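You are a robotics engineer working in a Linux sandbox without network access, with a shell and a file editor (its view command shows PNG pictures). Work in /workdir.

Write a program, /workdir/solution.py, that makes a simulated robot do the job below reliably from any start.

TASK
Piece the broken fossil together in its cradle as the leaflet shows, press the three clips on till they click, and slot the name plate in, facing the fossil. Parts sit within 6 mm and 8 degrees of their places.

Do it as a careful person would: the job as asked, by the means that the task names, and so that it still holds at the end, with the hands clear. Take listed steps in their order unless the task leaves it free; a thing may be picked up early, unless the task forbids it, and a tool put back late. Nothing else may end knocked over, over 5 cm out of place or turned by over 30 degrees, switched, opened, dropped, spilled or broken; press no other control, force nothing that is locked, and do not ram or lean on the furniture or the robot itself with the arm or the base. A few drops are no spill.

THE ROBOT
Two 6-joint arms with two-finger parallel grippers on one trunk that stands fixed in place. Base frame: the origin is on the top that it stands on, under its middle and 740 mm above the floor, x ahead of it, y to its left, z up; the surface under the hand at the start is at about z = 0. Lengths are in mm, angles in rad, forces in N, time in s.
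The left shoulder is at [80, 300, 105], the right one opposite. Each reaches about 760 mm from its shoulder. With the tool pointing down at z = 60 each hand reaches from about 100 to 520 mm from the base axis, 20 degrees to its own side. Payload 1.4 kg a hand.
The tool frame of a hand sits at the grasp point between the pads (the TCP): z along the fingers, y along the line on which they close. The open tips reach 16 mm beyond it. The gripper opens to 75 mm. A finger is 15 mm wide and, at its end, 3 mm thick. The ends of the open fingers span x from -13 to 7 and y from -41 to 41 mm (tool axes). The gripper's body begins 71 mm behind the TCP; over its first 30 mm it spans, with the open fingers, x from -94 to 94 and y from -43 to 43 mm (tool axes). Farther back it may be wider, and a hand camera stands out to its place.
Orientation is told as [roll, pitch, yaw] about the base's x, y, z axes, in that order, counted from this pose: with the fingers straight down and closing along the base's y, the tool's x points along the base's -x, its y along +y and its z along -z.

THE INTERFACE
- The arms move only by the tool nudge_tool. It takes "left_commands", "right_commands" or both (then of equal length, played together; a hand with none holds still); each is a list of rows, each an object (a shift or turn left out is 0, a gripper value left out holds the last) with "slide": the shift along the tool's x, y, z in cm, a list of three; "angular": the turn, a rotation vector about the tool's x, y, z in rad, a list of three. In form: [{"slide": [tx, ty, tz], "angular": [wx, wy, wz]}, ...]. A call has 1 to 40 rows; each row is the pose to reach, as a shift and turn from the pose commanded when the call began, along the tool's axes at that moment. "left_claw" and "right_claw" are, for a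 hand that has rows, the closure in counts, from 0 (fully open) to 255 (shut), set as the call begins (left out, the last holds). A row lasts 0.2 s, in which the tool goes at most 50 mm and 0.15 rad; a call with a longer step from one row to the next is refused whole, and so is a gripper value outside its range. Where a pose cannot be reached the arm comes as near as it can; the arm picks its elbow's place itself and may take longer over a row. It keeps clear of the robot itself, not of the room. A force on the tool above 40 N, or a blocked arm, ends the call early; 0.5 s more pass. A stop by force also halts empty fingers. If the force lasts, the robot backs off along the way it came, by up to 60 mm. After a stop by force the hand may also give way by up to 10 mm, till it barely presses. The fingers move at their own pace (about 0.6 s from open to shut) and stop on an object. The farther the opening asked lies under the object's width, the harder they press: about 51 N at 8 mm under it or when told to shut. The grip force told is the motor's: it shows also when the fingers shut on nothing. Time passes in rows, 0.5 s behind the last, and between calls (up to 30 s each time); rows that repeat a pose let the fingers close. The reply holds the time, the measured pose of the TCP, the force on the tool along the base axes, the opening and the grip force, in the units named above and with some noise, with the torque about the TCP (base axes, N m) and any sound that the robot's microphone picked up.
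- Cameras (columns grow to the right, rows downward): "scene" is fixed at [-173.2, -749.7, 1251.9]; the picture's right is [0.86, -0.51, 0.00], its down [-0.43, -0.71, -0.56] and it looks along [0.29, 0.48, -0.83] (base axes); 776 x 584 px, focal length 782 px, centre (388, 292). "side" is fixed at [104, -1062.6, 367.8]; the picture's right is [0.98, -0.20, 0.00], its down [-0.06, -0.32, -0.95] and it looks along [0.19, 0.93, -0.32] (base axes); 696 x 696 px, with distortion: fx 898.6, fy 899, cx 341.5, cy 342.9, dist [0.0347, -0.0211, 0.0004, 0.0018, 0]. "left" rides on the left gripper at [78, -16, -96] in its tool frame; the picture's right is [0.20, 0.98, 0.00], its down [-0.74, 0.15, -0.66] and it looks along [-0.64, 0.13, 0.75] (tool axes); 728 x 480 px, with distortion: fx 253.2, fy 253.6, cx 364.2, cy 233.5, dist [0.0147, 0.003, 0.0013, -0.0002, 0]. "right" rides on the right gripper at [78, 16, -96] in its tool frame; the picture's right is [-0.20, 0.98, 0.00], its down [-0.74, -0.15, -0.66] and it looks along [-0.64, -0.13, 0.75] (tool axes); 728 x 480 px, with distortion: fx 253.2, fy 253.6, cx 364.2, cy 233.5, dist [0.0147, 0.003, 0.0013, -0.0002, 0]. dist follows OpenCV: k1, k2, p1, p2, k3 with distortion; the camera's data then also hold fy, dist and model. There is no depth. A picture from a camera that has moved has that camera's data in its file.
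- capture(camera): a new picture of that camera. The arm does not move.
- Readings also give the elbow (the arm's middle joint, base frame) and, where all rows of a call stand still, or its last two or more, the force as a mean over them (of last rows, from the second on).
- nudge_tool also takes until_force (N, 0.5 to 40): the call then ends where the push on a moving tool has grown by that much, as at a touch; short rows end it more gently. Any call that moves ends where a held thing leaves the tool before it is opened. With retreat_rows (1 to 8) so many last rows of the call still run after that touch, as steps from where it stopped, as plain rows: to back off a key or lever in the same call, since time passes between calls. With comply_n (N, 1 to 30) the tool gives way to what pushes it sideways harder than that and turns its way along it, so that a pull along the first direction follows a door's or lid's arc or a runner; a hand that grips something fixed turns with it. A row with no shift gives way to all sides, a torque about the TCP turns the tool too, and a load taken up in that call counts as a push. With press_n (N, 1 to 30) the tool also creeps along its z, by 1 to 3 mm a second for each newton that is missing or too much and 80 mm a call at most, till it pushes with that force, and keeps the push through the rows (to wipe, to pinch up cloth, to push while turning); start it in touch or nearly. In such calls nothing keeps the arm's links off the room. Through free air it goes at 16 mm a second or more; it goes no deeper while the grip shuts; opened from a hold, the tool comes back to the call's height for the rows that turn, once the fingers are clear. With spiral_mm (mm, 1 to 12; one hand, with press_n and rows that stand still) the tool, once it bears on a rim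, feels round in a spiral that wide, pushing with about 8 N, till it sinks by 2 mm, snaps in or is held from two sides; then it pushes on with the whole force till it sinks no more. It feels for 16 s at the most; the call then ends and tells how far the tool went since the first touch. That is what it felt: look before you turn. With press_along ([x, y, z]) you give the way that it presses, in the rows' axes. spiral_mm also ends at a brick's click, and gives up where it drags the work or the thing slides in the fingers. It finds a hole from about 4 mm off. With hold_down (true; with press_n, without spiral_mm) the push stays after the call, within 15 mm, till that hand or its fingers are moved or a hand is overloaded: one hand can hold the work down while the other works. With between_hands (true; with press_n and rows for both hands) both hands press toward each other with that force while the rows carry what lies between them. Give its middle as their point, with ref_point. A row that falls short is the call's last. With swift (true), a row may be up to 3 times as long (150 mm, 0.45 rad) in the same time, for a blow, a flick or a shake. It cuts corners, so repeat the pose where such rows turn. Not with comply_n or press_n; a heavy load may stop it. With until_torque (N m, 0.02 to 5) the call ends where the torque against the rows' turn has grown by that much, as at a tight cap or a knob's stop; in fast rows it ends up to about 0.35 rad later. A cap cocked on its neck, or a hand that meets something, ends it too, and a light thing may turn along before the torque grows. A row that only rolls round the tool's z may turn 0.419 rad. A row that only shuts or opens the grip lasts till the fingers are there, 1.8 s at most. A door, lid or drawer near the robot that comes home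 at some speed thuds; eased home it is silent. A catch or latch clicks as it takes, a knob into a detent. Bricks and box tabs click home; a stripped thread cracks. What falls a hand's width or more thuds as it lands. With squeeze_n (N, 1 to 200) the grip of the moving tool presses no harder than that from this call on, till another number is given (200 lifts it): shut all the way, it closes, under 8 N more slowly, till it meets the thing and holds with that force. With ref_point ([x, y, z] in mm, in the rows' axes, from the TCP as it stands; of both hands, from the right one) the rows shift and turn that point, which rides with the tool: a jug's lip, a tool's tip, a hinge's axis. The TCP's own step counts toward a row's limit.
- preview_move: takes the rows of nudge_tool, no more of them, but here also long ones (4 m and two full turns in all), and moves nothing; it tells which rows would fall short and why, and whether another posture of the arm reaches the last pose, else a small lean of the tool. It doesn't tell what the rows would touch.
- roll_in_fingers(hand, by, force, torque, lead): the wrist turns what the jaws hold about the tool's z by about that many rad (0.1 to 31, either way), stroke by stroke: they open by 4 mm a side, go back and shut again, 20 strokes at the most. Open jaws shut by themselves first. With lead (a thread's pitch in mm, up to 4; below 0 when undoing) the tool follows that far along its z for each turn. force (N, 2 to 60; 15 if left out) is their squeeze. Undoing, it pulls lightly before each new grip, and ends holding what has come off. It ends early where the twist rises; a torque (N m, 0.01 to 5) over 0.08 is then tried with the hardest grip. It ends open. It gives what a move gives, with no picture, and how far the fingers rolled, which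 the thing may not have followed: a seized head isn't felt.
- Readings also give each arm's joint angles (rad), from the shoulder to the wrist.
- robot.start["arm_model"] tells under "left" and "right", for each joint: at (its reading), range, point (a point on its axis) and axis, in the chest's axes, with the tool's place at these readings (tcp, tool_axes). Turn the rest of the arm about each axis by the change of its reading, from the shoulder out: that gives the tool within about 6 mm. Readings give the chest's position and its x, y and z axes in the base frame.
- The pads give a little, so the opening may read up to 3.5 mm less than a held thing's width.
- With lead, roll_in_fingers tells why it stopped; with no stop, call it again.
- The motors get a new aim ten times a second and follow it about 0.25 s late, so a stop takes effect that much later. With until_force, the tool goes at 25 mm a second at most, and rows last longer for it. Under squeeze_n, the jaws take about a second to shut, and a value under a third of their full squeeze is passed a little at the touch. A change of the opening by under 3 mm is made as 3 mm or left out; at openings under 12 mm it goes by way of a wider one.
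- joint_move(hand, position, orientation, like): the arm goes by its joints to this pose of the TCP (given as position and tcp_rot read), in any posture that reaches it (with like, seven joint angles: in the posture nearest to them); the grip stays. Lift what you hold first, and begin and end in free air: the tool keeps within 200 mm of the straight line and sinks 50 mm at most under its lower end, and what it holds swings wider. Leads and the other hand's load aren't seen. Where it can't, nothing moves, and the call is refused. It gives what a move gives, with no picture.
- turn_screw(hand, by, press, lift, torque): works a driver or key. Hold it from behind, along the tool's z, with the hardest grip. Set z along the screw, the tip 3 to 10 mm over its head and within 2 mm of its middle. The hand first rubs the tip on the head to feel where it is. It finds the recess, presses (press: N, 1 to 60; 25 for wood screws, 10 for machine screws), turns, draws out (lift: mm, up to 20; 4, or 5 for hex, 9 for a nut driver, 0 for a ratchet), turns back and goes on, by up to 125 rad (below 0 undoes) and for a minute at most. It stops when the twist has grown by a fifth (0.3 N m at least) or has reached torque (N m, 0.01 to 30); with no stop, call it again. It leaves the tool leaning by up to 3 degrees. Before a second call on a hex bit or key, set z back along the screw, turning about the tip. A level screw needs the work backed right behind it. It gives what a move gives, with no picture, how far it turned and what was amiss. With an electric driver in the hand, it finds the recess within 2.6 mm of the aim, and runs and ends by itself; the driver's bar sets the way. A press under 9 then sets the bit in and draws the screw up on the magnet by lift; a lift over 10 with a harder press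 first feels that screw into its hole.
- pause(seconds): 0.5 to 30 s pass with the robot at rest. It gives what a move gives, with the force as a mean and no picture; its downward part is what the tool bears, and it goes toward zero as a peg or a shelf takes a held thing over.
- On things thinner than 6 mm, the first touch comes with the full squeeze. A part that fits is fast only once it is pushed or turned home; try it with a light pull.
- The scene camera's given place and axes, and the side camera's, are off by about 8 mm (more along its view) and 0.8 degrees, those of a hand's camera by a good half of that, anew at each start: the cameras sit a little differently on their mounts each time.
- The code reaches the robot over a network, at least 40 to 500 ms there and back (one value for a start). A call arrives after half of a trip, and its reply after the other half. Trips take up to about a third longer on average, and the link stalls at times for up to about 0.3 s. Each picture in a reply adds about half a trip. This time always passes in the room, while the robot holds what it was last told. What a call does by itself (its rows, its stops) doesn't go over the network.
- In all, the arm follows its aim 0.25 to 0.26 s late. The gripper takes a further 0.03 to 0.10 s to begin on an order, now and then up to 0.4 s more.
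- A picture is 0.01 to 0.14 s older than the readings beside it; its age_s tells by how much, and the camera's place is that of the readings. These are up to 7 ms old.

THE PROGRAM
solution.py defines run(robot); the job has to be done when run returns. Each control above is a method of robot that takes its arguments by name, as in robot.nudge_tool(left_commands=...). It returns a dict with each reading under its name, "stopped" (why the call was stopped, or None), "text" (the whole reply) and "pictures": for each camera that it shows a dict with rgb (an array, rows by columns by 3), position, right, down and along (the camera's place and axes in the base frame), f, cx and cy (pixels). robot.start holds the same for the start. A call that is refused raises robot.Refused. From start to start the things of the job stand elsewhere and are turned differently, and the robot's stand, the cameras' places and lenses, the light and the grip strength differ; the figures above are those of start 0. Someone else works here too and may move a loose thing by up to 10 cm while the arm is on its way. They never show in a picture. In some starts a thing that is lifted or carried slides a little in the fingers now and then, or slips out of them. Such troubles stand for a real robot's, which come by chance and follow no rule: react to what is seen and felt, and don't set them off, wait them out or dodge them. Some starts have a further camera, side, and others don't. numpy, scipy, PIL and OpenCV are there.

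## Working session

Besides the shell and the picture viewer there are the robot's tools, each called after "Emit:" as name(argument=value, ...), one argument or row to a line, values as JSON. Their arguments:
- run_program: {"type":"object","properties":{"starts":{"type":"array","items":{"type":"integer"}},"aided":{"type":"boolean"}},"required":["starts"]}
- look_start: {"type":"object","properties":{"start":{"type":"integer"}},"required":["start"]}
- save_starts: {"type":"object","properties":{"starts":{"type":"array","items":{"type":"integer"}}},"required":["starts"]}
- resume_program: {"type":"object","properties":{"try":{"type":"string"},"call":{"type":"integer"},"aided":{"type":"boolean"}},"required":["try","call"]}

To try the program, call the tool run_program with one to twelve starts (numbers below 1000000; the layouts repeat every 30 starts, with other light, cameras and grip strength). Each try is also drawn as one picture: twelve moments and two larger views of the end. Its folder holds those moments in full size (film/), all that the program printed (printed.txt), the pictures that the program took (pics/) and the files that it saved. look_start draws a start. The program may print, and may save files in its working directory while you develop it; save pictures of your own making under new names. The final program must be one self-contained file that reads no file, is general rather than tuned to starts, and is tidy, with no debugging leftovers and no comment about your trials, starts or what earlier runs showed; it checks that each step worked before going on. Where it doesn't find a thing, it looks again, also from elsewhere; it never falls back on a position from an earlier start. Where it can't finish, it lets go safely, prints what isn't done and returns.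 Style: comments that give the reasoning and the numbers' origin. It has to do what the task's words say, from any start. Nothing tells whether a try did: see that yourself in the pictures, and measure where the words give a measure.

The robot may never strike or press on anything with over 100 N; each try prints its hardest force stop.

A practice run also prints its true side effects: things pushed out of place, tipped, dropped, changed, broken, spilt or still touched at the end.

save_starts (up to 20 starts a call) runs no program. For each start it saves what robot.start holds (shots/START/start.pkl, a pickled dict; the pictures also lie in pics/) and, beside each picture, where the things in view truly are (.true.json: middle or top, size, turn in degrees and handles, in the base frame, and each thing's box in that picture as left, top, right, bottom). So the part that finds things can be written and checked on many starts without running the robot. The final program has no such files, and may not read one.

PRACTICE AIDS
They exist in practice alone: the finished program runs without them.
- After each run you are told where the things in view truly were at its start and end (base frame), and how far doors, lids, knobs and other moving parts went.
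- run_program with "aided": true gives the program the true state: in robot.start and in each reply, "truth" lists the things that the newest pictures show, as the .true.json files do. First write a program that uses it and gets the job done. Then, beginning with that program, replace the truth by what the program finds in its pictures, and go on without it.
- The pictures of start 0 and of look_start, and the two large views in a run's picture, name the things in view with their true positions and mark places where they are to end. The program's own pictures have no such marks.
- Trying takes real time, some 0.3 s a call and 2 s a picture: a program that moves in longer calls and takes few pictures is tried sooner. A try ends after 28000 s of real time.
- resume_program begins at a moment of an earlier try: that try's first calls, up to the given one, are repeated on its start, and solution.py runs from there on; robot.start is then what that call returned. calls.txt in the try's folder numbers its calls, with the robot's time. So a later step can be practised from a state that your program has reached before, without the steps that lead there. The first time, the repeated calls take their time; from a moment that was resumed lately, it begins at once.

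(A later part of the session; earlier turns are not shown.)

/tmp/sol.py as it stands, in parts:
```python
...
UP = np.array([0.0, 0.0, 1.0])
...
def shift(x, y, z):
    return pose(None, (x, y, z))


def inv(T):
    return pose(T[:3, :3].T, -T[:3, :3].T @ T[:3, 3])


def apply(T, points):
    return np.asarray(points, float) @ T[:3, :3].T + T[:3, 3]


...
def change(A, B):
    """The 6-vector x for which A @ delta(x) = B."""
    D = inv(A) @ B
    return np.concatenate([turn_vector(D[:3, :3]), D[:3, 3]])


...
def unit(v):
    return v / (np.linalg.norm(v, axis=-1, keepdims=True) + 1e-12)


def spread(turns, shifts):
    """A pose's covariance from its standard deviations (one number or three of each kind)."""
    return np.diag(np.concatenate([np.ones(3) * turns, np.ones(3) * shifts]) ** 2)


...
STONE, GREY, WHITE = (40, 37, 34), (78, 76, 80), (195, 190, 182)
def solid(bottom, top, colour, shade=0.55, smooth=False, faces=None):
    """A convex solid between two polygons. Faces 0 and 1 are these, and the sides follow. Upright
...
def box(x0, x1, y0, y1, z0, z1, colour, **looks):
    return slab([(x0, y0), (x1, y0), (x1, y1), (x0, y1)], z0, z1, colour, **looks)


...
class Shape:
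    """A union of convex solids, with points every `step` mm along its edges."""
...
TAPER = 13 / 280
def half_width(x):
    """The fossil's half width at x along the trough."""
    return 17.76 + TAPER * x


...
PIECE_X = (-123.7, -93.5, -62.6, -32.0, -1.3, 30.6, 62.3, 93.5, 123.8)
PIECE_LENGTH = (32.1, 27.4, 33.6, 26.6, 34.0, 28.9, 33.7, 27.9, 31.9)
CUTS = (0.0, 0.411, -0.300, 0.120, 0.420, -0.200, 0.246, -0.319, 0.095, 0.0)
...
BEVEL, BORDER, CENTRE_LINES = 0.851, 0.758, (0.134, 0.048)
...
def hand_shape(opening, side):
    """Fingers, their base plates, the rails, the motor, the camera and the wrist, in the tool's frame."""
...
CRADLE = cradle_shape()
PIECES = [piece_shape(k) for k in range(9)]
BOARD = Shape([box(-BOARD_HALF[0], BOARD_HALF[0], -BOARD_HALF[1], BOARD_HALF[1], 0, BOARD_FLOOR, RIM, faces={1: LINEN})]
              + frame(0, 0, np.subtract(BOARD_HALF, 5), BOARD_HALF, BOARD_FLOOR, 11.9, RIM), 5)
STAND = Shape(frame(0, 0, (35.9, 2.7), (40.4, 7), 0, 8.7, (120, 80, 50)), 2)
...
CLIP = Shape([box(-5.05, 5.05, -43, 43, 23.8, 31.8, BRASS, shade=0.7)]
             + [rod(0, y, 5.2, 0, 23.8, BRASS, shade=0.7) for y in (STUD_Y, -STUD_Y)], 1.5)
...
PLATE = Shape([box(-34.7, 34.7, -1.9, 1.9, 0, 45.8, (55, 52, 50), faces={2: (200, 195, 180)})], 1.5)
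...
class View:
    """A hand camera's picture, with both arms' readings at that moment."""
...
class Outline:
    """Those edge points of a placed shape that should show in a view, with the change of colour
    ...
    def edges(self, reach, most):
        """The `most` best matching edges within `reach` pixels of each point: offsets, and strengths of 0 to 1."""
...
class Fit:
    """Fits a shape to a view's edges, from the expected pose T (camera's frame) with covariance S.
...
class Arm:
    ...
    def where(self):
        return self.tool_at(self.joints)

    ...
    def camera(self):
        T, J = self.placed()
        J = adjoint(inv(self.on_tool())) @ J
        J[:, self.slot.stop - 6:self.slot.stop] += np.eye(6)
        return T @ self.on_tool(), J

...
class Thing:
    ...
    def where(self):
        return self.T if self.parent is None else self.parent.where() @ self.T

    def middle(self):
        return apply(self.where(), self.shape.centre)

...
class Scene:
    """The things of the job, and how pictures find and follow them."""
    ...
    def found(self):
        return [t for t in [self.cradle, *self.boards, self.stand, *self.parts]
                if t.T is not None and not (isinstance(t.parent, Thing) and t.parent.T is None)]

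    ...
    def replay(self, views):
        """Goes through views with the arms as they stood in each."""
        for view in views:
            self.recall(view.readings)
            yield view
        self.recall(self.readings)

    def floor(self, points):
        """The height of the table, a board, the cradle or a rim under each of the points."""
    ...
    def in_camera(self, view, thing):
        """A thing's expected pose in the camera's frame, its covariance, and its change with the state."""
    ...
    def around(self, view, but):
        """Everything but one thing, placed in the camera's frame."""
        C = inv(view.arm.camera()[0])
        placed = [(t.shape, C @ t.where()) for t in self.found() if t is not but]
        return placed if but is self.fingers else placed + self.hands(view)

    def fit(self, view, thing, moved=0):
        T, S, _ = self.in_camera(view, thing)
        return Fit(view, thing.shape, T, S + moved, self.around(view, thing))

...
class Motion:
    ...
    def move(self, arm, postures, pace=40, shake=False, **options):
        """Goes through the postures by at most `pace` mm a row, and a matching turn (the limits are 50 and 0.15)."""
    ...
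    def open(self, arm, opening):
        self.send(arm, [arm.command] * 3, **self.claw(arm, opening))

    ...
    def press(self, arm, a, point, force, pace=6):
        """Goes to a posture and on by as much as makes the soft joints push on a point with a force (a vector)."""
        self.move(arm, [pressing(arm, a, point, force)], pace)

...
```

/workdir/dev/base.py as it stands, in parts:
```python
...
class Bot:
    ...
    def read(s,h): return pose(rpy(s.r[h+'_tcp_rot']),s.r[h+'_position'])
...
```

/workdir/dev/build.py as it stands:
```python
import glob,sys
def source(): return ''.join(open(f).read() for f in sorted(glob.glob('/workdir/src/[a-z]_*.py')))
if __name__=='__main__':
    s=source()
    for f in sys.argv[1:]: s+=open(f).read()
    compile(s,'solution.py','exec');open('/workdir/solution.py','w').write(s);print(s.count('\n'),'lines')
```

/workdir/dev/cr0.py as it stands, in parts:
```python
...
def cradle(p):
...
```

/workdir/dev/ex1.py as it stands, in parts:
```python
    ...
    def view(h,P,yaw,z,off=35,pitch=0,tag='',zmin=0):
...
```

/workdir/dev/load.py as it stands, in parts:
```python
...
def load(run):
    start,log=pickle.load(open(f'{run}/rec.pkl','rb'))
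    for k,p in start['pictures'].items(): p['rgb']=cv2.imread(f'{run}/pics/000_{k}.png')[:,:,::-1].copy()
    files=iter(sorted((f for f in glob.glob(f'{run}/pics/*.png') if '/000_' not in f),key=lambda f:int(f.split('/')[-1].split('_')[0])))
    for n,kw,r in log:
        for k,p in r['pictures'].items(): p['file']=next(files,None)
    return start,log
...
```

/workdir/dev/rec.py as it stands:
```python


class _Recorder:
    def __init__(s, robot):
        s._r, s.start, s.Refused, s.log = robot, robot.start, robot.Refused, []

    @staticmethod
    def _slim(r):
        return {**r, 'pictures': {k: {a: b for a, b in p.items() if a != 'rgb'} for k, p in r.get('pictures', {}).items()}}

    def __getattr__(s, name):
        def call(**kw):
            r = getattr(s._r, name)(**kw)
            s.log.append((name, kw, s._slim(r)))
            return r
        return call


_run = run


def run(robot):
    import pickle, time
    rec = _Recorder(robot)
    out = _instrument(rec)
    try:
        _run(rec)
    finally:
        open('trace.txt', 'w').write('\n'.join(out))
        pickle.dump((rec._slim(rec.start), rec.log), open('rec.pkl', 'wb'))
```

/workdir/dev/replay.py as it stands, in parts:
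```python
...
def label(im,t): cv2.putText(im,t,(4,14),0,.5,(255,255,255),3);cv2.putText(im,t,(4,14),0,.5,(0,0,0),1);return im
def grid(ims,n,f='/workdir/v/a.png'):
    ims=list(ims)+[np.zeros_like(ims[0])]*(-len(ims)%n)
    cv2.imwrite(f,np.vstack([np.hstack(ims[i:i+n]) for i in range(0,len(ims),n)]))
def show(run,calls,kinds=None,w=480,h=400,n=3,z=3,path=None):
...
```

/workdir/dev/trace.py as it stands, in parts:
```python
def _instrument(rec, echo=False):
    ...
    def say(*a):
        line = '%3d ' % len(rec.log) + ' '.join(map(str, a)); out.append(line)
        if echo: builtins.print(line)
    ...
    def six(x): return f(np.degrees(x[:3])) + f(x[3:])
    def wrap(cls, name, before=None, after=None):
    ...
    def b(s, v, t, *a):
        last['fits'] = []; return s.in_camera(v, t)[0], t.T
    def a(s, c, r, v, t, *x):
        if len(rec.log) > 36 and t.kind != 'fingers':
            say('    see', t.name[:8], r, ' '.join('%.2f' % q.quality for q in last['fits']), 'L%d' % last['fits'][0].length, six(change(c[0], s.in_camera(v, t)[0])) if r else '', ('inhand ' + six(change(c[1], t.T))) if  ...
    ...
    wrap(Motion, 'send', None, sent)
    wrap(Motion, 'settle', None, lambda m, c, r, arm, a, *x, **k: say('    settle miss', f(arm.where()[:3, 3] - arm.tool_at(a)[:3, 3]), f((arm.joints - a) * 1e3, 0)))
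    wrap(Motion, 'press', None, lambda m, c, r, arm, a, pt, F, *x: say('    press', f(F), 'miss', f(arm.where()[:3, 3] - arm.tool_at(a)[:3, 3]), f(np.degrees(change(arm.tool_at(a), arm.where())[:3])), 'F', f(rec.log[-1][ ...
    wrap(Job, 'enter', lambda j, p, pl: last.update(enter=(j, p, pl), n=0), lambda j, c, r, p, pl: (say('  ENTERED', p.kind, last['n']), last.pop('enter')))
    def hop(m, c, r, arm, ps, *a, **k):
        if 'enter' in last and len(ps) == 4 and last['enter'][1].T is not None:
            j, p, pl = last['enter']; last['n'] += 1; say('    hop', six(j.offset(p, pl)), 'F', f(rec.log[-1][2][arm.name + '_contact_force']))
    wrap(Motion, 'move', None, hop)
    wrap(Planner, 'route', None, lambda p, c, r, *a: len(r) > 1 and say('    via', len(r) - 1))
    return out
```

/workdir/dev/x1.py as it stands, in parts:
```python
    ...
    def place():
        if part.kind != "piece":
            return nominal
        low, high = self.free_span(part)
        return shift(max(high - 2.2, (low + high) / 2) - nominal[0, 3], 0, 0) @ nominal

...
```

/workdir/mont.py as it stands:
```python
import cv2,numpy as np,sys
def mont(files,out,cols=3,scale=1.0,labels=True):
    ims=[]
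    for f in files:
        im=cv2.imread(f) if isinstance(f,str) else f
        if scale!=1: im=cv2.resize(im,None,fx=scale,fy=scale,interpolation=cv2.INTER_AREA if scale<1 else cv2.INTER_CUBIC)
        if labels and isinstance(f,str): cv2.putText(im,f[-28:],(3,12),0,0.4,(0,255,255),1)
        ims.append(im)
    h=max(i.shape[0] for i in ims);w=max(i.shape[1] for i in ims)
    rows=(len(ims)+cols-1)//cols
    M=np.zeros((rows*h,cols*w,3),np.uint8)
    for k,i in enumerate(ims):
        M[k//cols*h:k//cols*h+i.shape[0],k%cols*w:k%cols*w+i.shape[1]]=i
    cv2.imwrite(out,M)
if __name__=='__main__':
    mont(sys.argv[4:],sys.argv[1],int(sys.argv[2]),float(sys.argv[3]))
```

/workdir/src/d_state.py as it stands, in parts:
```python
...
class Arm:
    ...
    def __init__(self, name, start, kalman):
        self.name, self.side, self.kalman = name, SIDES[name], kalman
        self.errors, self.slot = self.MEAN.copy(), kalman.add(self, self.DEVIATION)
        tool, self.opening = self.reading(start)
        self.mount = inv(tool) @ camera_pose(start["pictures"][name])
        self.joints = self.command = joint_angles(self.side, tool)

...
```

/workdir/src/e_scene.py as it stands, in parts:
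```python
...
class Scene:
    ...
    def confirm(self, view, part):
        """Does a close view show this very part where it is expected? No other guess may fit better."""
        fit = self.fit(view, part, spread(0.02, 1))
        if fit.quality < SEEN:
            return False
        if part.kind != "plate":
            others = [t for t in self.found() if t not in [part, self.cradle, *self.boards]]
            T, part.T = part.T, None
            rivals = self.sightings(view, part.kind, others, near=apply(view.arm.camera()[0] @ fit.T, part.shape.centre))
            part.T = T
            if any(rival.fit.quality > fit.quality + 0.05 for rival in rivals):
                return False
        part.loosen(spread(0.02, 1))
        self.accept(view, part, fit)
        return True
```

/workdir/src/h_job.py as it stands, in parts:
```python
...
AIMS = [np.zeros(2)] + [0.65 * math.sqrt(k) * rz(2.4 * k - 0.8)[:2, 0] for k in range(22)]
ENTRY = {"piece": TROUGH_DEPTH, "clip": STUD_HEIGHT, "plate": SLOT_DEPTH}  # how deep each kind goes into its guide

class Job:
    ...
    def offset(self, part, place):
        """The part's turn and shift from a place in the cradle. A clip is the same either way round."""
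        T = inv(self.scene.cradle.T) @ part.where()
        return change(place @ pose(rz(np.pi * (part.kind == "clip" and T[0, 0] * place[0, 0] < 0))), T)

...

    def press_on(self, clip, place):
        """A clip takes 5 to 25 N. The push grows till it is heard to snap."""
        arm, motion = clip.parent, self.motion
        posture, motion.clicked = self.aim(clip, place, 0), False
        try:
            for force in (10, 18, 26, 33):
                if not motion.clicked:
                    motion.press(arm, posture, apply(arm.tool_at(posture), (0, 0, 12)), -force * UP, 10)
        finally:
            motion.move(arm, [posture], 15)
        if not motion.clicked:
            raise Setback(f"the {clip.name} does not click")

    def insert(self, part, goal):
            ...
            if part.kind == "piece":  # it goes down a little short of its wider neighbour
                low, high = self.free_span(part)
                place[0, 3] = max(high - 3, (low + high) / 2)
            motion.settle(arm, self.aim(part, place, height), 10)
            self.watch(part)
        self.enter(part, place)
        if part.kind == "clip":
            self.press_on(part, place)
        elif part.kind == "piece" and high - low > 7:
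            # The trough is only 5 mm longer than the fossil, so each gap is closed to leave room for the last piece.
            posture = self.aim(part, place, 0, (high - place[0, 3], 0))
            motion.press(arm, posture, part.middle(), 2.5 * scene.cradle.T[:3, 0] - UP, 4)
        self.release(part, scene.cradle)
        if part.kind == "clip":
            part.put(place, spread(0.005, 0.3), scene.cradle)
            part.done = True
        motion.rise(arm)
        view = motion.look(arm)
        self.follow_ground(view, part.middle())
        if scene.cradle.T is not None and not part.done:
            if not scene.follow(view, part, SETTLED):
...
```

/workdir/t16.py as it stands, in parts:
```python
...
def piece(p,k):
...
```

```bash
cd /workdir && cat > st.py <<'E'
import sys,re,glob,numpy as np,collections
np.set_printoptions(precision=2,suppress=True,linewidth=170)
nums=lambda l:[[float(x) for x in b.split()] for b in re.findall(r'\[([-\d. ]+)\]',l)]
for r in sorted(sum((glob.glob('runs/'+a+'*') for a in sys.argv[1:]),[])):
    L=open(r+'/trace.txt').read().split('\n')
    m=np.array([nums(l)[0] for l in L if 'settle miss' in l]);j=np.array([nums(l)[1] for l in L if 'settle miss' in l])
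    g=np.array([sum(nums(l),[]) for l in L if 'grasp off' in l])
    print(r[5:],'settle rms',np.sqrt((m**2).mean(0)),'joints',np.sqrt((j**2).mean(0)).round(),'grasp',np.sqrt((g**2).mean(0)).round(1))
    print('   hops',' '.join(l.split()[-2][:2]+l.split()[-1] for l in L if 'ENTERED' in l)[:150])
    print('   home',' '.join('%s:%.1f'%(l.split()[3],nums(l)[1][0]) for l in L if 'HOME piece' in l)[:150])
E
python st.py 014; ./tr 014_start7 30 100 | grep -v "see piece . *True"| head -70
```

```text
014_start16 settle rms [0.57 0.68 1.13] joints [2. 4. 5. 3. 3. 2.] grasp [0.2 0.1 0.1 0.5 0.6 0.8]
   hops pi1 pi1 pi1 pi2 pi1 pi1 pi2 pi1 pi1 pi1 pi1 pi1 pi1 pi1 pi2 pi1
   home 1:2.6 2:1.6 3:3.3 4:3.5 5:4.6 6:4.4 7:5.7 7:6.5 7:6.5 7:6.5 7:6.2 7:6.9 7:6.6 7:7.1 7:6.9 7:7.1
014_start3 settle rms [0.65 0.62 1.11] joints [2. 3. 5. 4. 2. 3.] grasp [0.7 0.8 0.2 0.7 0.7 0.9]
   hops pi1 pi1 pi1 pi1 pi1 pi1 pi1 pi1 pi1 pi1 pi1 pi1 pi1 pi1 pi1 pi1 pi1
   home 1:0.1 2:-0.1 3:0.7 4:1.5 5:3.5 6:4.0 7:1.5 8:5.8 8:7.0 8:6.2 8:7.1 8:7.1 8:7.8 8:7.3 8:7.4 8:7.5 8:6.8
014_start4 settle rms [0.52 0.58 0.95] joints [2. 3. 3. 2. 3. 2.] grasp [0.1 0.1 0.1 0.5 0.4 0.6]
   hops pi1 pi2 pi1 pi1 pi1 pi1 pi1 pi1 pi1 pi1 pi1 pi1 pi1 pi1 pi1 pi1
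   home 1:-0.2 2:1.3 3:0.8 4:1.9 5:3.3 6:4.2 7:4.6 8:5.8 8:7.0 8:7.6 8:7.7 8:7.2 8:7.3 8:8.1 8:7.8 8:7.3
014_start7 settle rms [0.85 0.95 1.68] joints [2. 4. 6. 5. 3. 3.] grasp [0.1 0.1 0.1 0.8 0.7 0.9]
   hops pi2 pi3 pi1 pi1 pi1 pi1 pi1 pi1 pi1 pi1 pi1 pi1 pi1 pi1 pi1 pi1 pi2
   home 1:2.9 2:0.9 3:0.8 4:2.5 5:4.2 6:5.2 7:5.1 8:6.8 8:7.0 8:7.2 8:6.6 8:6.6 8:7.1 8:7.0 8:7.6 8:7.4 8:7.4
 34    cradle [384 -131 18] yaw -97 tilt 0
 34    board [330 -434 6] yaw 93 tilt 0
 34    board [324 186 6] yaw 81 tilt 0
 34    piece 9 from the wide end [279 249 19] yaw -94 tilt 0
 34    piece 8 from the wide end [231 -358 19] yaw 59 tilt 0
 34    piece 7 from the wide end [441 244 19] yaw -1 tilt 0
 34    piece 6 from the wide end [259 115 20] yaw 19 tilt 1
 34    piece 5 from the wide end [410 -373 19] yaw -69 tilt 0
 34    piece 4 from the wide end [226 268 19] yaw -179 tilt 2
 34    piece 3 from the wide end [413 130 20] yaw 73 tilt 1
 34    piece 2 from the wide end [327 -377 19] yaw -63 tilt 0
 34    piece 1 from the wide end [346 218 19] yaw -21 tilt 0
 34    clip 1 [350 -436 14] yaw -94 tilt 90
 34    clip 2 [387 -524 18] yaw -160 tilt 7
 34    clip 3 [225 -516 21] yaw 123 tilt 6
 34    name plate [427 -479 32] yaw -87 tilt 1
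 34 ==== INSTALL piece 1 from the wide end t=50
 34 STEP ('down', 'left', '4.0', '[0.00 0.00 -1.00]', '[1.1 0.0 23.5]', '[262 22 0]')
 34 PICK piece 1 from the wide end
 37     see piece 3  None 0.77 L60  
 37     see piece 1  False 0.00 L617  
 37 PRINT Trying again: the piece 1 from the wide end is not where it was.
 37 STEP ('down', 'left', '4.1', '[0.15 0.00 -0.99]', '[-1.3 0.0 24.3]', '[196 44 0]')
 37 PICK piece 1 from the wide end
 40     settle miss [-0.8 0.3 -0.6] [1 -3 6 -3 -2 1]
 42     settle miss [-0.6 0.3 0.1] [1 -1 0 3 -2 -4]
 43   grasp off [0.1 0.1 0.2][0.7 0.1 -0.2] width 46.7 of 47.1
 45 STEP ('down', 'left', '3.5', '[0.16 -0.00 -0.99]', '[-2.2 -0.1 24.2]', '[196 44 0]')
 45 SET_DOWN piece 1 from the wide end
 48     see piece 6  None 0.87 L53  
 49     settle miss [-0.3 1.4 -1.0] [-0 1 3 1 3 -2]
 54 STEP ('home', 'right', '0.8', '[0.00 0.00 -1.00]', '[1.1 0.0 23.5]', '[361 -253 26]')
 54 PICK piece 1 from the wide end
 59     settle miss [-0.1 -0.1 0.4] [1 -1 -1 1 -3 -2]
 61     settle miss [-0.2 -1.0 -0.8] [-1 0 3 -1 0 3]
 62   grasp off [0.0 0.2 -0.1][0.7 -0.7 0.8] width 46.7 of 47.1
 63 PRINT Trying again: the piece 1 from the wide end slipped out.
 63 FIND piece 1 from the wide end
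 66 STEP ('home', 'right', '0.9', '[0.15 0.00 -0.99]', '[-1.3 0.0 24.3]', '[361 -253 26]')
 66 PICK piece 1 from the wide end
 70     settle miss [0.2 0.7 -0.9] [1 2 1 -4 -2 -2]
 72     settle miss [0.2 -0.5 1.4] [-1 -4 0 2 -0 2]
 73   grasp off [-0.0 -0.1 -0.1][-0.3 -0.6 -1.4] width 46.4 of 47.1
 75 STEP ('home', 'right', '0.4', '[0.15 -0.00 -0.99]', '[-1.0 -0.0 25.6]', '[361 -253 26]')
 75 INSERT piece 1 from the wide end
 78   OFFSET [-0.4 -0.2 0.1][2.0 -0.8 44.6]
 79     settle miss [-1.9 -0.1 -1.2] [0 1 4 3 0 0]
 80   OFFSET [-0.4 -0.1 -0.0][-2.3 -1.1 25.9]
 81     settle miss [0.2 -0.1 -0.9] [-0 2 1 -2 -1 -1]
 82   OFFSET [-0.0 0.1 -0.1][-2.2 0.3 8.2]
 83     hop [0.2 0.1 -0.2][0.1 1.8 4.3] F [-0.7 -0.7 3.4]
 84     hop [0.2 0.1 -0.1][-0.7 0.6 1.2] F [-0.3 -0.3 -1.1]
 85   OFFSET [0.2 -0.1 -0.1][-2.4 0.4 1.2]
 85   ENTERED piece 2
 86     press [-0.3 -2.5 -1.0] miss [-0.4 -3.4 -0.0] [-0.1 -0.8 0.3] F [0.1 1.6 2.3] spare 0.29
 90   HOME piece 1 from the wide end True [0.4 -1.3 0.0][2.9 -0.2 0.1]
 90 ==== INSTALL piece 2 from the wide end t=197
 90 STEP ('home', 'right', '0.8', '[0.00 0.00 -1.00]', '[2.5 0.0 23.5]', '[365 -222 26]')
 90 PICK piece 2 from the wide end
 92     see clip 1 True 0.60 0.61 L386 [-0.0 -0.0 -0.1][-0.1 0.3 -0.3] 
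 92     see piece 2  False 0.73 L498  
 92 PRINT Trying again: the piece 2 from the wide end is not where it was.
 92 STEP ('home', 'right', '0.9', '[0.15 0.00 -0.99]', '[0.1 0.0 24.3]', '[365 -222 26]')
 92 PICK piece 2 from the wide end
 94     see clip 1 True 0.62 0.59 L393 [-0.1 -0.0 -0.1][-0.0 -0.1 0.0] 
 94     see piece 2  False 0.72 L508  
 94 PRINT Trying again: the piece 2 from the wide end is not where it was.
 94 STEP ('home', 'right', '1.9', '[0.30 0.00 -0.96]', '[-2.3 0.0 24.6]', '[365 -222 26]')
 94 PICK piece 2 from the wide end
 96     see clip 1 True 0.66 0.66 L389 [-0.1 -0.0 -0.1][-0.1 0.0 -0.1] 
```

```bash
cd /workdir && cat > t55.py <<'E'
from dev.replay import *
run=sys.argv[1];calls=[int(x) for x in sys.argv[2:]]
def hook(m,job,robot):
    old=m.Scene.sightings
    def new(s,view,kind,known,thorough=False,near=None):
        r=old(s,view,kind,known,thorough,near)
        if len(robot.log) in calls:
            for x in r:
                W=view.arm.camera()[0]@x.fit.T
                print(len(robot.log),'near' if near is not None else '',x.part.name,'score %.2f q %.2f L%d'%(x.score,x.fit.quality,x.fit.length),x.middle,'yaw %.0f tilt %.1f'%(np.degrees(np.arctan2(W[1,0],W[0,0])),np.degrees(np.arccos(W[2,2]))))
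        return r
    m.Scene.sightings=new
    oldc=m.Scene.confirm
    def c(s,view,part):
        if len(robot.log) in calls:
            f=s.fit(view,part,m.spread(0.02,1));W=view.arm.camera()[0]@f.T;print('confirm',part.name,part.middle(),'q %.2f L%d'%(f.quality,f.length),m.apply(W,part.shape.centre),'yaw %.0f tilt %.1f'%(np.degrees(np.arctan2(W[1,0],W[0,0])),np.degrees(np.arccos(W[2,2]))))
        return oldc(s,view,part)
    m.Scene.confirm=c
replay(run,max(calls),hook)
E
export OMP_NUM_THREADS=1; (python t55.py runs/014_start7 92 94 > /tmp/a.txt & python t55.py runs/014_start16 37 39 42 > /tmp/b.txt; wait); cat /tmp/a.txt /tmp/b.txt; ./tr 014_start16 34 48 | tail -22
```

```text
confirm piece 2 from the wide end [ 327.22 -376.57   19.42] q 0.73 L498 [ 327.17 -377.61   18.02] yaw -63 tilt 0.4
92 near piece 2 from the wide end score 0.99 q 0.78 L563 [ 327.08 -377.15   19.05] yaw -63 tilt 0.1
92  piece 2 from the wide end score 0.99 q 0.78 L563 [ 327.08 -377.15   19.05] yaw -63 tilt 0.1
confirm piece 2 from the wide end [ 327.13 -377.02   19.42] q 0.72 L508 [ 327.3  -377.68   18.3 ] yaw -63 tilt 0.3
94 near piece 2 from the wide end score 0.99 q 0.77 L575 [ 327.2  -377.24   19.09] yaw -63 tilt 0.0
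94  piece 2 from the wide end score 0.99 q 0.77 L575 [ 327.2  -377.24   19.09] yaw -63 tilt 0.0
confirm piece 1 from the wide end [337.96 283.63  19.48] q 0.85 L578 [338.95 284.84  18.18] yaw 42 tilt 1.5
37 near piece 1 from the wide end score 1.26 q 0.86 L648 [338.45 284.33  18.79] yaw 42 tilt 0.2
confirm piece 1 from the wide end [338.33 284.09  19.61] q 0.00 L662 [338.33 284.09  19.61] yaw 42 tilt 1.5
42  piece 1 from the wide end score 1.12 q 0.81 L758 [380.75 235.16  18.97] yaw 41 tilt 0.1
 37     see piece 6  None 0.00 L0  
 37     see piece 1  True 0.85 L578 [-0.2 -1.3 -0.0][0.9 0.1 0.1] 
 38     settle miss [0.0 0.2 0.1] [-1 0 -1 1 3 2]
 39     see piece 1  False 0.00 0.00 L709  
 39 PRINT Trying again: the piece 1 from the wide end is not under the fingers.
 39 STEP ('home', 'left', '1.3', '[0.30 0.00 -0.96]', '[-3.6 0.0 24.6]', '[422 45 26]')
 39 PICK piece 1 from the wide end
 42     see piece 9  True 0.72 0.72 L571 [0.0 0.0 -0.0][0.0 -0.0 0.1] 
 42     see piece 7  True 0.78 0.78 L867 [0.1 -0.1 0.0][0.1 -0.0 0.1] 
 42     see piece 6  None 0.00 L0  
 42     see piece 1  False 0.00 L662  
 42 PRINT Trying again: the piece 1 from the wide end is not where it was.
 42 STEP ('home', 'left', '1.6', '[0.00 0.00 -1.00]', '[1.1 0.0 23.5]', '[422 45 26]')
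 42 PICK piece 1 from the wide end
 44     see piece 9  True 0.78 0.79 L786 [0.1 0.2 -0.0][0.1 -0.3 0.2] 
 44     see piece 7  True 0.85 0.85 L727 [0.0 -0.1 0.0][-0.0 0.1 0.1] 
 44     see piece 3  True 0.70 0.68 L699 [0.0 -0.2 -0.0][-0.5 0.2 -0.0] 
 44     see piece 1  True 0.84 L589 [-0.1 -1.7 -0.0][0.4 0.2 -0.1] 
 45     settle miss [-0.1 0.3 -0.5] [2 0 2 -3 -4 -4]
 46     see piece 1  True 0.82 0.82 L651 [-0.0 -0.1 -0.0][0.0 0.3 0.2] 
 47     settle miss [0.2 -0.2 0.3] [-1 2 -3 3 1 2]
 48   grasp off [-0.1 0.0 -0.0][-0.1 -0.3 -0.3] width 46.6 of 47.1
```

```bash
cd /workdir && ./tr 014_start7 85 90; grep -n "cradle" runs/014_start7/trace.txt | awk '$2>=75 && $2<=92' | cut -c1-150; OMP_NUM_THREADS=1 python -c "
from dev.replay import *
show('runs/014_start7',[90],('piece','cradle'),w=700,h=600,n=2,z=4)"
```

```text
 85     see piece 1  True 0.79 0.79 L651 [0.0 -0.2 -0.0][0.1 0.0 -0.0] inhand [0.0 -0.2 -0.0][0.1 0.0 -0.0]
 85   OFFSET [0.2 -0.1 -0.1][-2.4 0.4 1.2]
 85   ENTERED piece 2
 86     press [-0.3 -2.5 -1.0] miss [-0.4 -3.4 -0.0] [-0.1 -0.8 0.3] F [0.1 1.6 2.3] spare 0.29
 90     see piece 1  True 0.68 0.70 L587 [0.2 -0.8 0.2][0.1 -0.2 -0.2] 
 90   HOME piece 1 from the wide end True [0.4 -1.3 0.0][2.9 -0.2 0.1]
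 90 ==== INSTALL piece 2 from the wide end t=197
 90 STEP ('home', 'right', '0.8', '[0.00 0.00 -1.00]', '[2.5 0.0 23.5]', '[365 -222 26]')
 90 PICK piece 2 from the wide end
74: 78     see cradle True 0.70 0.70 L1258 [0.2 0.0 -0.1][-1.1 1.6 0.3] 
78: 80     see cradle True 0.71 0.71 L1237 [-0.0 -0.0 0.0][0.3 -0.9 -0.1] 
82: 82     see cradle True 0.84 0.82 L1075 [-0.0 -0.1 0.0][0.1 -0.2 -0.3] 
87: 85     see cradle True 0.86 0.87 L1087 [0.0 -0.0 0.0][-0.4 0.1 -0.0] 
91: 90     see cradle True 0.73 0.74 L1174 [-0.0 -0.1 -0.2][1.1 0.4 -0.1] 
```

View /workdir/v/a.png

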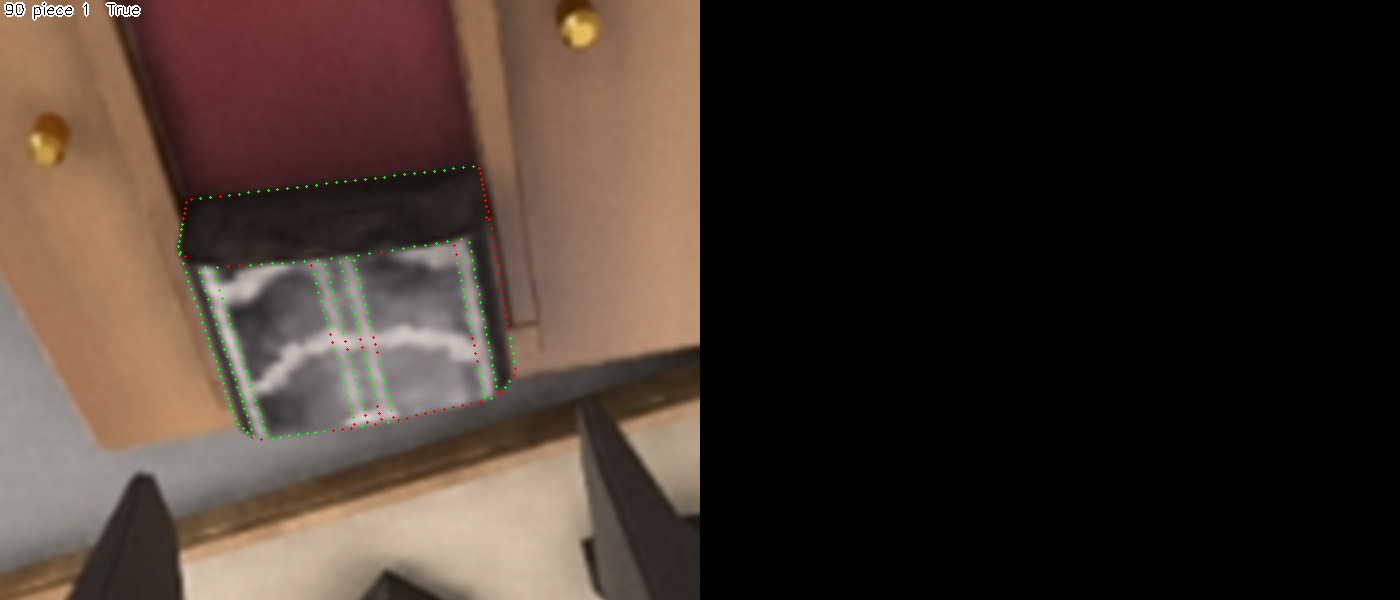

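```bash
cd /workdir && cat >> dev/replay.py <<'E'
def whole(run,calls,kinds,box=(100,0,628,320),z=2,n=1,path=None):
    ims={}
    def hook(m,job,robot):
        for name in ('follow','confirm'):
            def new(s,view,thing,*a,old=getattr(m.Scene,name)):
                r=old(s,view,thing,*a)
                if len(robot.log) in calls:
                    im=cv2.resize(view.rgb[:,:,::-1],None,fx=z,fy=z,interpolation=cv2.INTER_CUBIC)
                    for t in s.found():
                        if t.kind in kinds:
                            o=m.Outline(view,t.shape,s.in_camera(view,t)[0],s.around(view,t))
                            if len(o.uv):
                                off,st=o.edges(2.5,1)
                                for (u,v),d,q in zip(o.uv,off[:,0],st[:,0]): cv2.circle(im,(int((u+.5)*z),int((v+.5)*z)),1,(0,255,0) if q>.3 and abs(d)<1 else (0,0,255),-1)
                    ims[len(robot.log)]=label(im[box[1]*z:box[3]*z,box[0]*z:box[2]*z].copy(),str(len(robot.log)))
                return r
            setattr(m.Scene,name,new)
    replay(run,max(calls),hook,path);grid(ims.values(),n)
E
OMP_NUM_THREADS=1 python -c "
from dev.replay import *
whole('runs/014_start7',[90],('piece','cradle'),box=(150,0,578,300),z=3)"
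```

```text
Traceback (most recent call last):
  File "<string>", line 3, in <module>
    whole('runs/014_start7',[90],('piece','cradle'),box=(150,0,578,300),z=3)
    ~~~~~^^^^^^^^^^^^^^^^^^^^^^^^^^^^^^^^^^^^^^^^^^^^^^^^^^^^^^^^^^^^^^^^^^^
  File "/workdir/dev/replay.py", line 74, in whole
    replay(run,max(calls),hook,path);grid(ims.values(),n)
                                     ~~~~^^^^^^^^^^^^^^^^
  File "/workdir/dev/replay.py", line 43, in grid
    ims=list(ims)+[np.zeros_like(ims[0])]*(-len(ims)%n)
                                 ~~~^^^
TypeError: 'dict_values' object is not subscriptable
```

View /workdir/v/a.png

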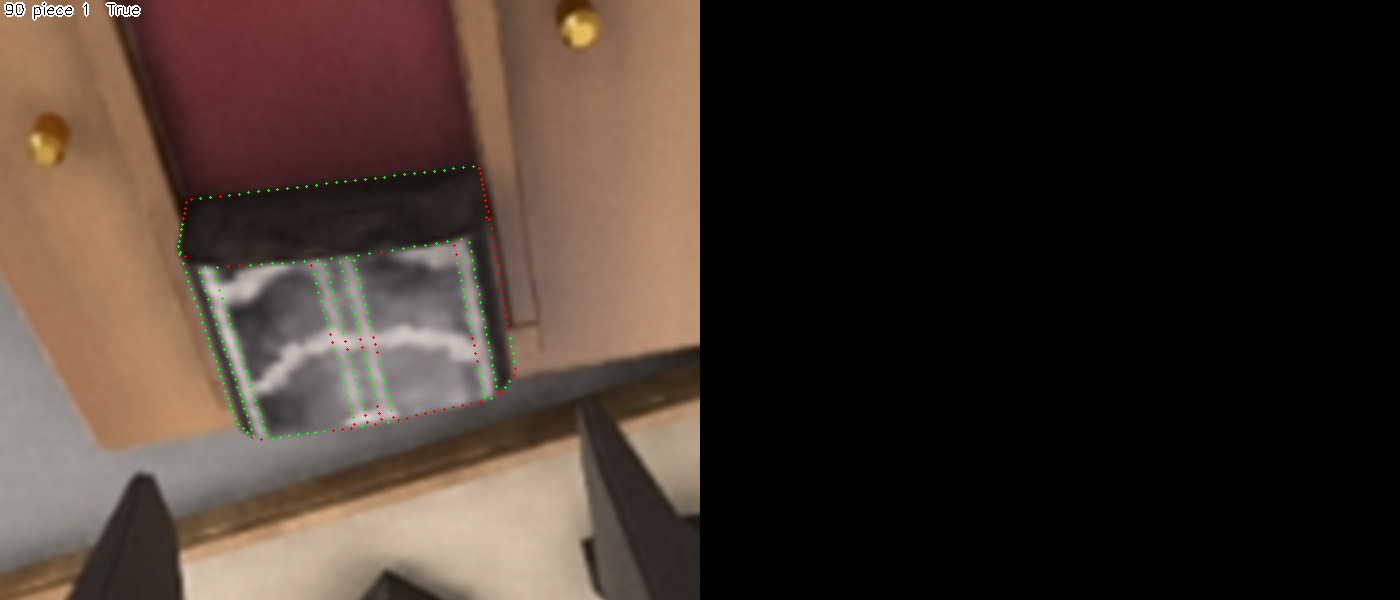

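```bash
cd /workdir && sed -i 's/grid(ims.values(),n)/grid(list(ims.values()),n)/' dev/replay.py && OMP_NUM_THREADS=1 python -c "
from dev.replay import *
whole('runs/014_start7',[90],('piece','cradle'),box=(170,0,560,280),z=3)"
```

```text
(no output)
```

View /workdir/v/a.png

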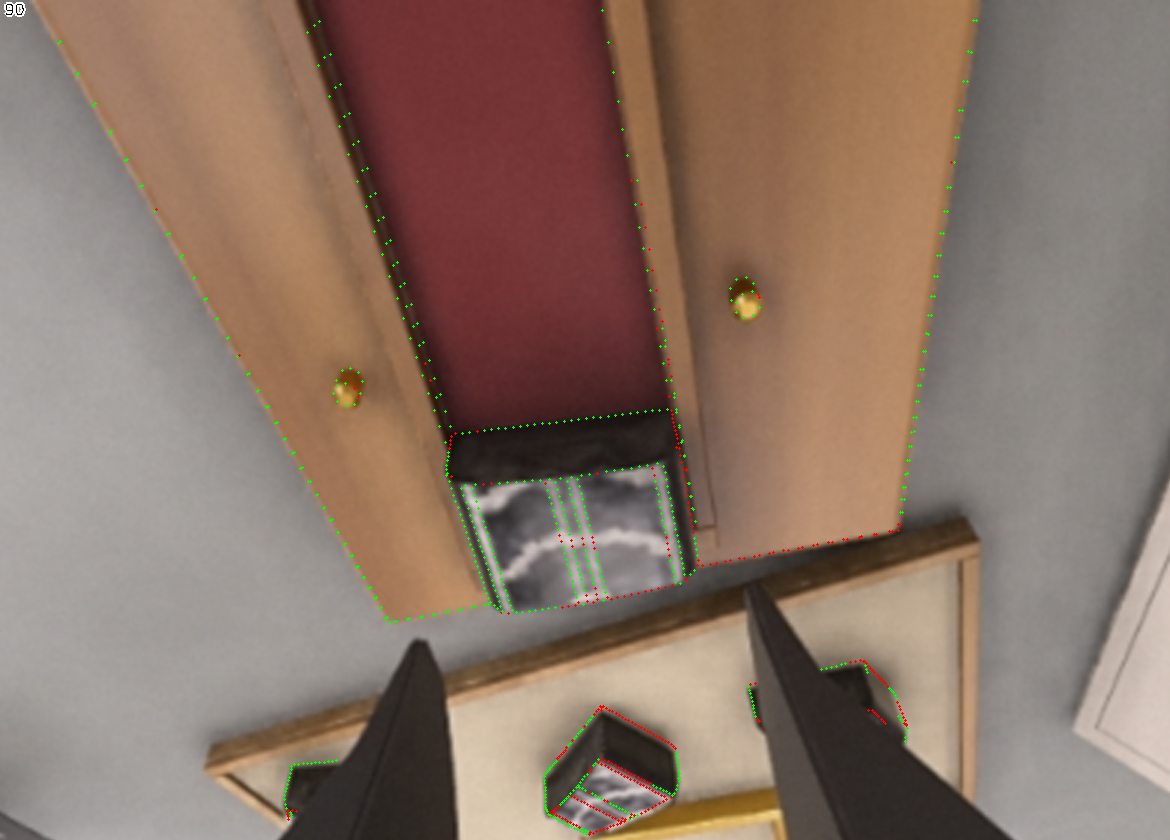

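```bash
cd /workdir && cat > t56.py <<'E'
from dev.replay import *
import copy
run=sys.argv[1];D=[]
def hook(m,job,robot):
    old=m.Scene.follow
    def f(s,view,t,*a):
        r=old(s,view,t,*a)
        if r and t.kind=='piece' and len(robot.log)>36 and not isinstance(t.parent,m.Arm):
            C=view.arm.camera()[0];W=t.where()
            if np.linalg.norm(t.middle()-C[:3,3])<210 and W[2,2]>0.999:
                z=26.3 if t.parent else s.floor(t.middle())[0]
                oth=[(('hand',round(a.opening),a.side),m.inv(C)@a.where()) for a in s.arms]+[((o.kind,s.pieces.index(o) if o.kind=='piece' else 0),m.inv(C)@o.where()) for o in s.found() if o is not t and o.kind!='board' and o.kind!='cradle']+[((o.kind,0),m.inv(C)@m.shift(0,0,-3*(o.kind=='board'))@o.where()) for o in s.found() if o.kind in('board','cradle')]
                D.append(dict(file=robot.file,pic=robot.log[-1][2]['pictures'],k=s.pieces.index(t),C=C,W=W,z=z,oth=oth))
        return r
    m.Scene.follow=f
replay(run,260,hook);pickle.dump(D,open('/tmp/pv_'+run.split('/')[1]+'.pkl','wb'));print(len(D))
E
export OMP_NUM_THREADS=1; (python t56.py runs/014_start7;python t56.py runs/014_start4) & (python t56.py runs/014_start16;python t56.py runs/014_start3); wait
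cat > t57.py <<'E'
from dev.load import *
def shape(k,dL=0,dW=0,dH=0,dS=0):
    half = [(1, 0), (1, 14+dS)] + [(f, 20.85+dH - 2.02 * f * f) for f in (BEVEL, BORDER, *CENTRE_LINES)]
    ends = []
    for x, slope in ((-(PIECE_LENGTH[k]+dL) / 2, CUTS[k]), ((PIECE_LENGTH[k]+dL) / 2, CUTS[k + 1])):
        section = [(f * (half_width(PIECE_X[k] + x)*(1+dW)) / (1 - f * TAPER * slope), z) for f, z in half + [(-f, z) for f, z in half[::-1]]]
        ends.append([(x + y * slope, y, z) for y, z in section])
    return Shape([solid(*ends, STONE, shade=1, faces=dict(zip(range(4, 11), itertools.cycle((WHITE, GREY)))))], 1.5)
def other(key): return hand_shape(*key[1:]) if key[0]=='hand' else PIECES[key[1]] if key[0]=='piece' else dict(board=BOARD,cradle=CRADLE,clip=CLIP,plate=PLATE,stand=STAND)[key[0]]
sets={}
for f in sorted(glob.glob('/tmp/pv_*')):
    D=[d for d in pickle.load(open(f,'rb')) if d['z'] in(9,26.3)];D=D[::max(1,len(D)//45)]
    for d in D: p=list(d['pic'].values())[0];d['view']=View(None,rgb(p),None)
    sets[f[-6:-4]]=D
for P in eval(sys.argv[1]):
    sh=[shape(k,*P) for k in range(9)];o=str(P).ljust(24)
    for n,D in sets.items():
        R=[]
        for d in D:
            T=inv(d['C'])@d['W'];ray=unit(inv(T)[:3,3]-sh[d['k']].centre);r=np.r_[0,0,0,ray]*4
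            f=Fit(d['view'],sh[d['k']],T,spread(0.004,0.5)+np.outer(r,r),[(other(k),t) for k,t in d['oth']])
            if f.quality>.5: R.append(((d['C']@f.T)[2,3]-d['z'],f.quality,d['z']>20))
        R=np.array(R);o+=' | %5.2f %5.2f sd %.2f q %.3f'%(np.median(R[R[:,2]==0,0]),np.median(R[R[:,2]==1,0]),R[:,0].std(),R[:,1].mean())
    print(o,flush=True)
E
python t57.py "[(0,0,0,0),(-.4,0,0,0),(-.4,-.01,0,0),(-.4,-.01,-.3,0),(-.4,-.01,.3,0),(-.8,-.01,0,0),(-.4,-.02,0,0)]"
```

```text
54
46
56
62
(0, 0, 0, 0)             |  1.10  0.10 sd 1.06 q 0.800 | -0.21 -0.40 sd 1.26 q 0.785 |  0.97 -0.41 sd 1.39 q 0.816 |  0.87 -1.10 sd 1.46 q 0.792
(-0.4, 0, 0, 0)          |  1.30  0.12 sd 1.13 q 0.796 |  0.07 -0.43 sd 1.32 q 0.773 |  1.26 -0.37 sd 1.42 q 0.795 |  0.97 -1.03 sd 1.52 q 0.781
(-0.4, -0.01, 0, 0)      |  2.34  1.13 sd 1.14 q 0.783 |  1.14  0.67 sd 1.21 q 0.774 |  2.41  0.81 sd 1.40 q 0.790 |  2.10  0.15 sd 1.43 q 0.794
(-0.4, -0.01, -0.3, 0)   |  2.64  1.38 sd 1.14 q 0.785 |  1.42  0.78 sd 1.20 q 0.775 |  2.61  1.07 sd 1.45 q 0.793 |  2.40  0.50 sd 1.40 q 0.788
(-0.4, -0.01, 0.3, 0)    |  2.04  0.88 sd 1.15 q 0.791 |  0.85  0.49 sd 1.22 q 0.777 |  2.17  0.42 sd 1.41 q 0.793 |  1.80 -0.12 sd 1.46 q 0.792
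(-0.8, -0.01, 0, 0)      |  2.55  1.06 sd 1.22 q 0.772 |  1.38  0.60 sd 1.26 q 0.761 |  2.67  0.75 sd 1.48 q 0.775 |  2.34  0.34 sd 1.51 q 0.769
(-0.4, -0.02, 0, 0)      |  3.28  2.12 sd 1.16 q 0.786 |  2.14  1.40 sd 1.15 q 0.767 |  3.41  1.91 sd 1.40 q 0.783 |  3.34  1.41 sd 1.36 q 0.789
```

```bash
cd /workdir && cat > t58.py <<'E'
from dev.replay import *
run=sys.argv[1]
def hook(m,job,robot):
    old=m.Scene.follow
    def f(s,view,t,*a):
        r=old(s,view,t,*a)
        p=s.pieces[8]
        if r and t is s.cradle and p.parent is s.cradle and len(robot.log)>36:
            C=view.arm.camera()[0];eye=m.apply(m.inv(p.where()),C[:3,3])
            if np.linalg.norm(eye)<230:
                T=m.inv(C)@s.cradle.T@job.places[p]@m.shift(1,0,0)
                o=''
                for S in (m.spread(0.003,(3,1,0.1)),m.spread(0.02,3)):
                    f=m.Fit(view,p.shape,T,S,s.around(view,p));x=m.change(T,f.T);o+=' | q %.2f L%d '%(f.quality,f.length)+str(np.r_[np.degrees(x[1]),x[3:]].round(1))
                if f.length>200: print(len(robot.log),view.arm.name[0],eye.round(),o)
        return r
    m.Scene.follow=f
replay(run,int(sys.argv[2]),hook)
E
export OMP_NUM_THREADS=1; python t58.py runs/014_start7 190 > /tmp/a.txt & python t58.py runs/014_start4 125 > /tmp/b.txt; wait; cat /tmp/a.txt; echo; cat /tmp/b.txt
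```

```text
90 r [-97.  16. 146.]  | q 0.70 L664 [-0.   1.4 -0.2 -0. ] | q 0.71 L658 [-0.5  2.3 -0.3 -1. ]
107 r [ -2. -17. 192.]  | q 0.81 L642 [ 0.   0.3 -0.1 -0. ] | q 0.82 L699 [ 0.1  0.2 -0.7 -0.5]
109 r [ -8. -19. 180.]  | q 0.80 L689 [ 0.  -0.3  0.1 -0. ] | q 0.81 L732 [ 0.2 -0.4 -0.5 -0.7]
111 r [ -7. -19. 160.]  | q 0.75 L784 [ 0.   0.1  0.  -0. ] | q 0.77 L788 [-0.1  0.1 -0.2 -0.9]
114 r [ -6. -19. 153.]  | q 0.73 L821 [ 0.   0.2 -0.  -0.1] | q 0.76 L825 [-0.2  0.3 -0.2 -1.1]
116 r [ -5. -20. 151.]  | q 0.79 L828 [ 0.  -0.2 -0.  -0.1] | q 0.81 L827 [-0.2 -0.1 -0.2 -1. ]
121 r [ -3. -23. 186.]  | q 0.78 L584 [ 0.  -0.5  0.  -0. ] | q 0.81 L609 [-0.1 -0.5 -0.5 -1.1]
151 r [ 20. -20. 166.]  | q 0.70 L967 [-0.   0.1  0.  -0. ] | q 0.75 L956 [-0.5  0.2 -0.3 -0.8]
153 r [ 19. -20. 147.]  | q 0.72 L1067 [-0.  -0.2 -0.1 -0.1] | q 0.75 L1064 [-0.5 -0.2 -0.3 -1. ]
155 r [ 19. -19. 130.]  | q 0.78 L1058 [-0.  -0.5  0.1 -0.1] | q 0.78 L1124 [ 0.6 -0.7 -0.2 -0.7]
157 r [ 20. -20. 122.]  | q 0.76 L1156 [-0.  -0.1  0.2 -0.1] | q 0.78 L1154 [ 0.2 -0.2 -0.1 -0.5]
162 r [ 23. -20. 158.]  | q 0.70 L935 [-0.   0.3 -0.  -0. ] | q 0.72 L940 [-0.4  0.4 -0.4 -0.5]

57 l [ 63.  19. 161.]  | q 0.83 L643 [ 0.  -1.  -0.2 -0. ] | q 0.85 L644 [ 0.7 -1.8 -0.3 -1.3]
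69 r [ 48. -13. 167.]  | q 0.82 L738 [ 0.  -0.5  0.3 -0. ] | q 0.84 L741 [ 0.5 -1.   0.3 -1.2]
71 r [ 46. -14. 145.]  | q 0.76 L815 [ 0.  -1.5  0.2 -0.1] | q 0.82 L908 [-0.3 -1.7  0.3 -1.6]
73 r [ 47. -14. 128.]  | q 0.78 L881 [ 0.1 -1.5  0.4 -0.1] | q 0.81 L908 [ 0.6 -2.   0.4 -1. ]
76 r [ 47. -14. 120.]  | q 0.79 L912 [ 0.1 -1.2  0.3 -0.1] | q 0.80 L916 [ 1.3 -1.8  0.3 -0.5]
81 r [ 49. -14. 158.]  | q 0.76 L714 [-0.   0.1  0.  -0. ] | q 0.85 L680 [ 0.  -0.1  0.1 -0.9]
93 l [ 12.  16. 155.]  | q 0.75 L950 [-0.  -0.6  0.  -0.1] | q 0.81 L936 [-0.1 -0.3 -0.7 -2.3]
95 l [ 12.  17. 135.]  | q 0.72 L1032 [-0.  -0.7 -0.  -0.1] | q 0.70 L1092 [ 0.5 -0.7 -0.6 -1.7]
97 l [ 12.  18. 117.]  | q 0.69 L1072 [-0.  -0.6 -0.1 -0.1] | q 0.67 L1143 [ 0.4 -0.6 -0.7 -1.2]
99 l [ 13.  18. 110.]  | q 0.59 L1188 [ 0.   0.3 -0.2 -0. ] | q 0.60 L1189 [ 0.4  0.1 -0.5 -0.5]
104 l [ 15.  19. 148.]  | q 0.70 L1072 [-0.1 -0.2 -0.1 -0. ] | q 0.77 L1048 [-0.5 -0.1  0.2 -0.4]
115 l [-15.  16. 155.]  | q 0.71 L296 [-0.   0.6  0.2 -0. ] | q 0.51 L262 [-0.1  0.1 -0.2 -1.6]
117 l [-17.  18. 135.]  | q 0.47 L303 [-0.1  0.  -0.1 -0. ] | q 0.48 L284 [-0.7  0.2 -0.7 -1.8]
119 l [-18.  19. 119.]  | q 0.56 L230 [-0.  -1.2 -0.1  0. ] | q 0.48 L266 [-1.3  0.5 -1.1 -1.6]
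121 l [-17.  18. 110.]  | q 0.59 L224 [-0.  -1.   0.1  0. ] | q 0.48 L251 [-0.2 -0.2 -0.9 -1.7]
```

```bash
cd /workdir && python - <<'E'
from dev.ed import *
H='h_job.py'
sub(H,'''        elif part.kind == "piece" and high - low > 7:
            # The trough is only 5 mm longer than the fossil, so each gap is closed to leave room for the last piece.
            posture = self.aim(part, place, 0, (high - place[0, 3], 0))
            motion.press(arm, posture, part.middle(), 2.5 * scene.cradle.T[:3, 0] - UP, 4)
''','''        elif part.kind == "piece":
            self.slide(part, place, min(high - 0.3, max(self.places[part][0, 3] + CLOSE_UP, low + 1)) - place[0, 3])
''')
sub(H,'''    def press_on(self, clip, place):''','''    def slide(self, piece, place, way):
        """Moves a piece along the trough. Friction holds the soft arm back, so its aim moves on by what is missing."""
        aim = missing = way
        for _ in range(3):
            if missing > 0.6:
                self.motion.move(piece.parent, [self.aim(piece, place, -1, (aim, 0))], 3)
                missing = way - self.offset(piece, place)[3]
                aim += missing

    def press_on(self, clip, place):''')
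sub(H,'''ENTRY = {''','''# The trough is only 5 mm longer than the fossil. To leave room for the last piece, all others go this far
# toward the wide end, which is well within the task's 6 mm.
CLOSE_UP = 2.2
ENTRY = {''')
sub('e_scene.py','''            if any(rival.fit.quality > fit.quality + 0.05 for rival in rivals):
                return False
''','''            corners = apply(fit.T, part.shape.corners)[:, None]
            for rival in rivals:
                apart = np.linalg.norm(corners - apply(rival.fit.T, rival.part.shape.corners), axis=2).min(1).max()
                if rival.fit.quality > fit.quality + 0.05 and (rival.part.shape is not part.shape or apart > 5):
                    return False
''')
sub('./dev/trace.py',"    wrap(Planner, 'route'","    wrap(Job, 'slide', None, lambda j, c, r, p, pl, w: say('    slide %.1f ->' % w, six(j.offset(p, pl))))\n    wrap(Planner, 'route'")
E
python dev/build.py dev/trace.py dev/rec.py
```

```text
1947 lines
```

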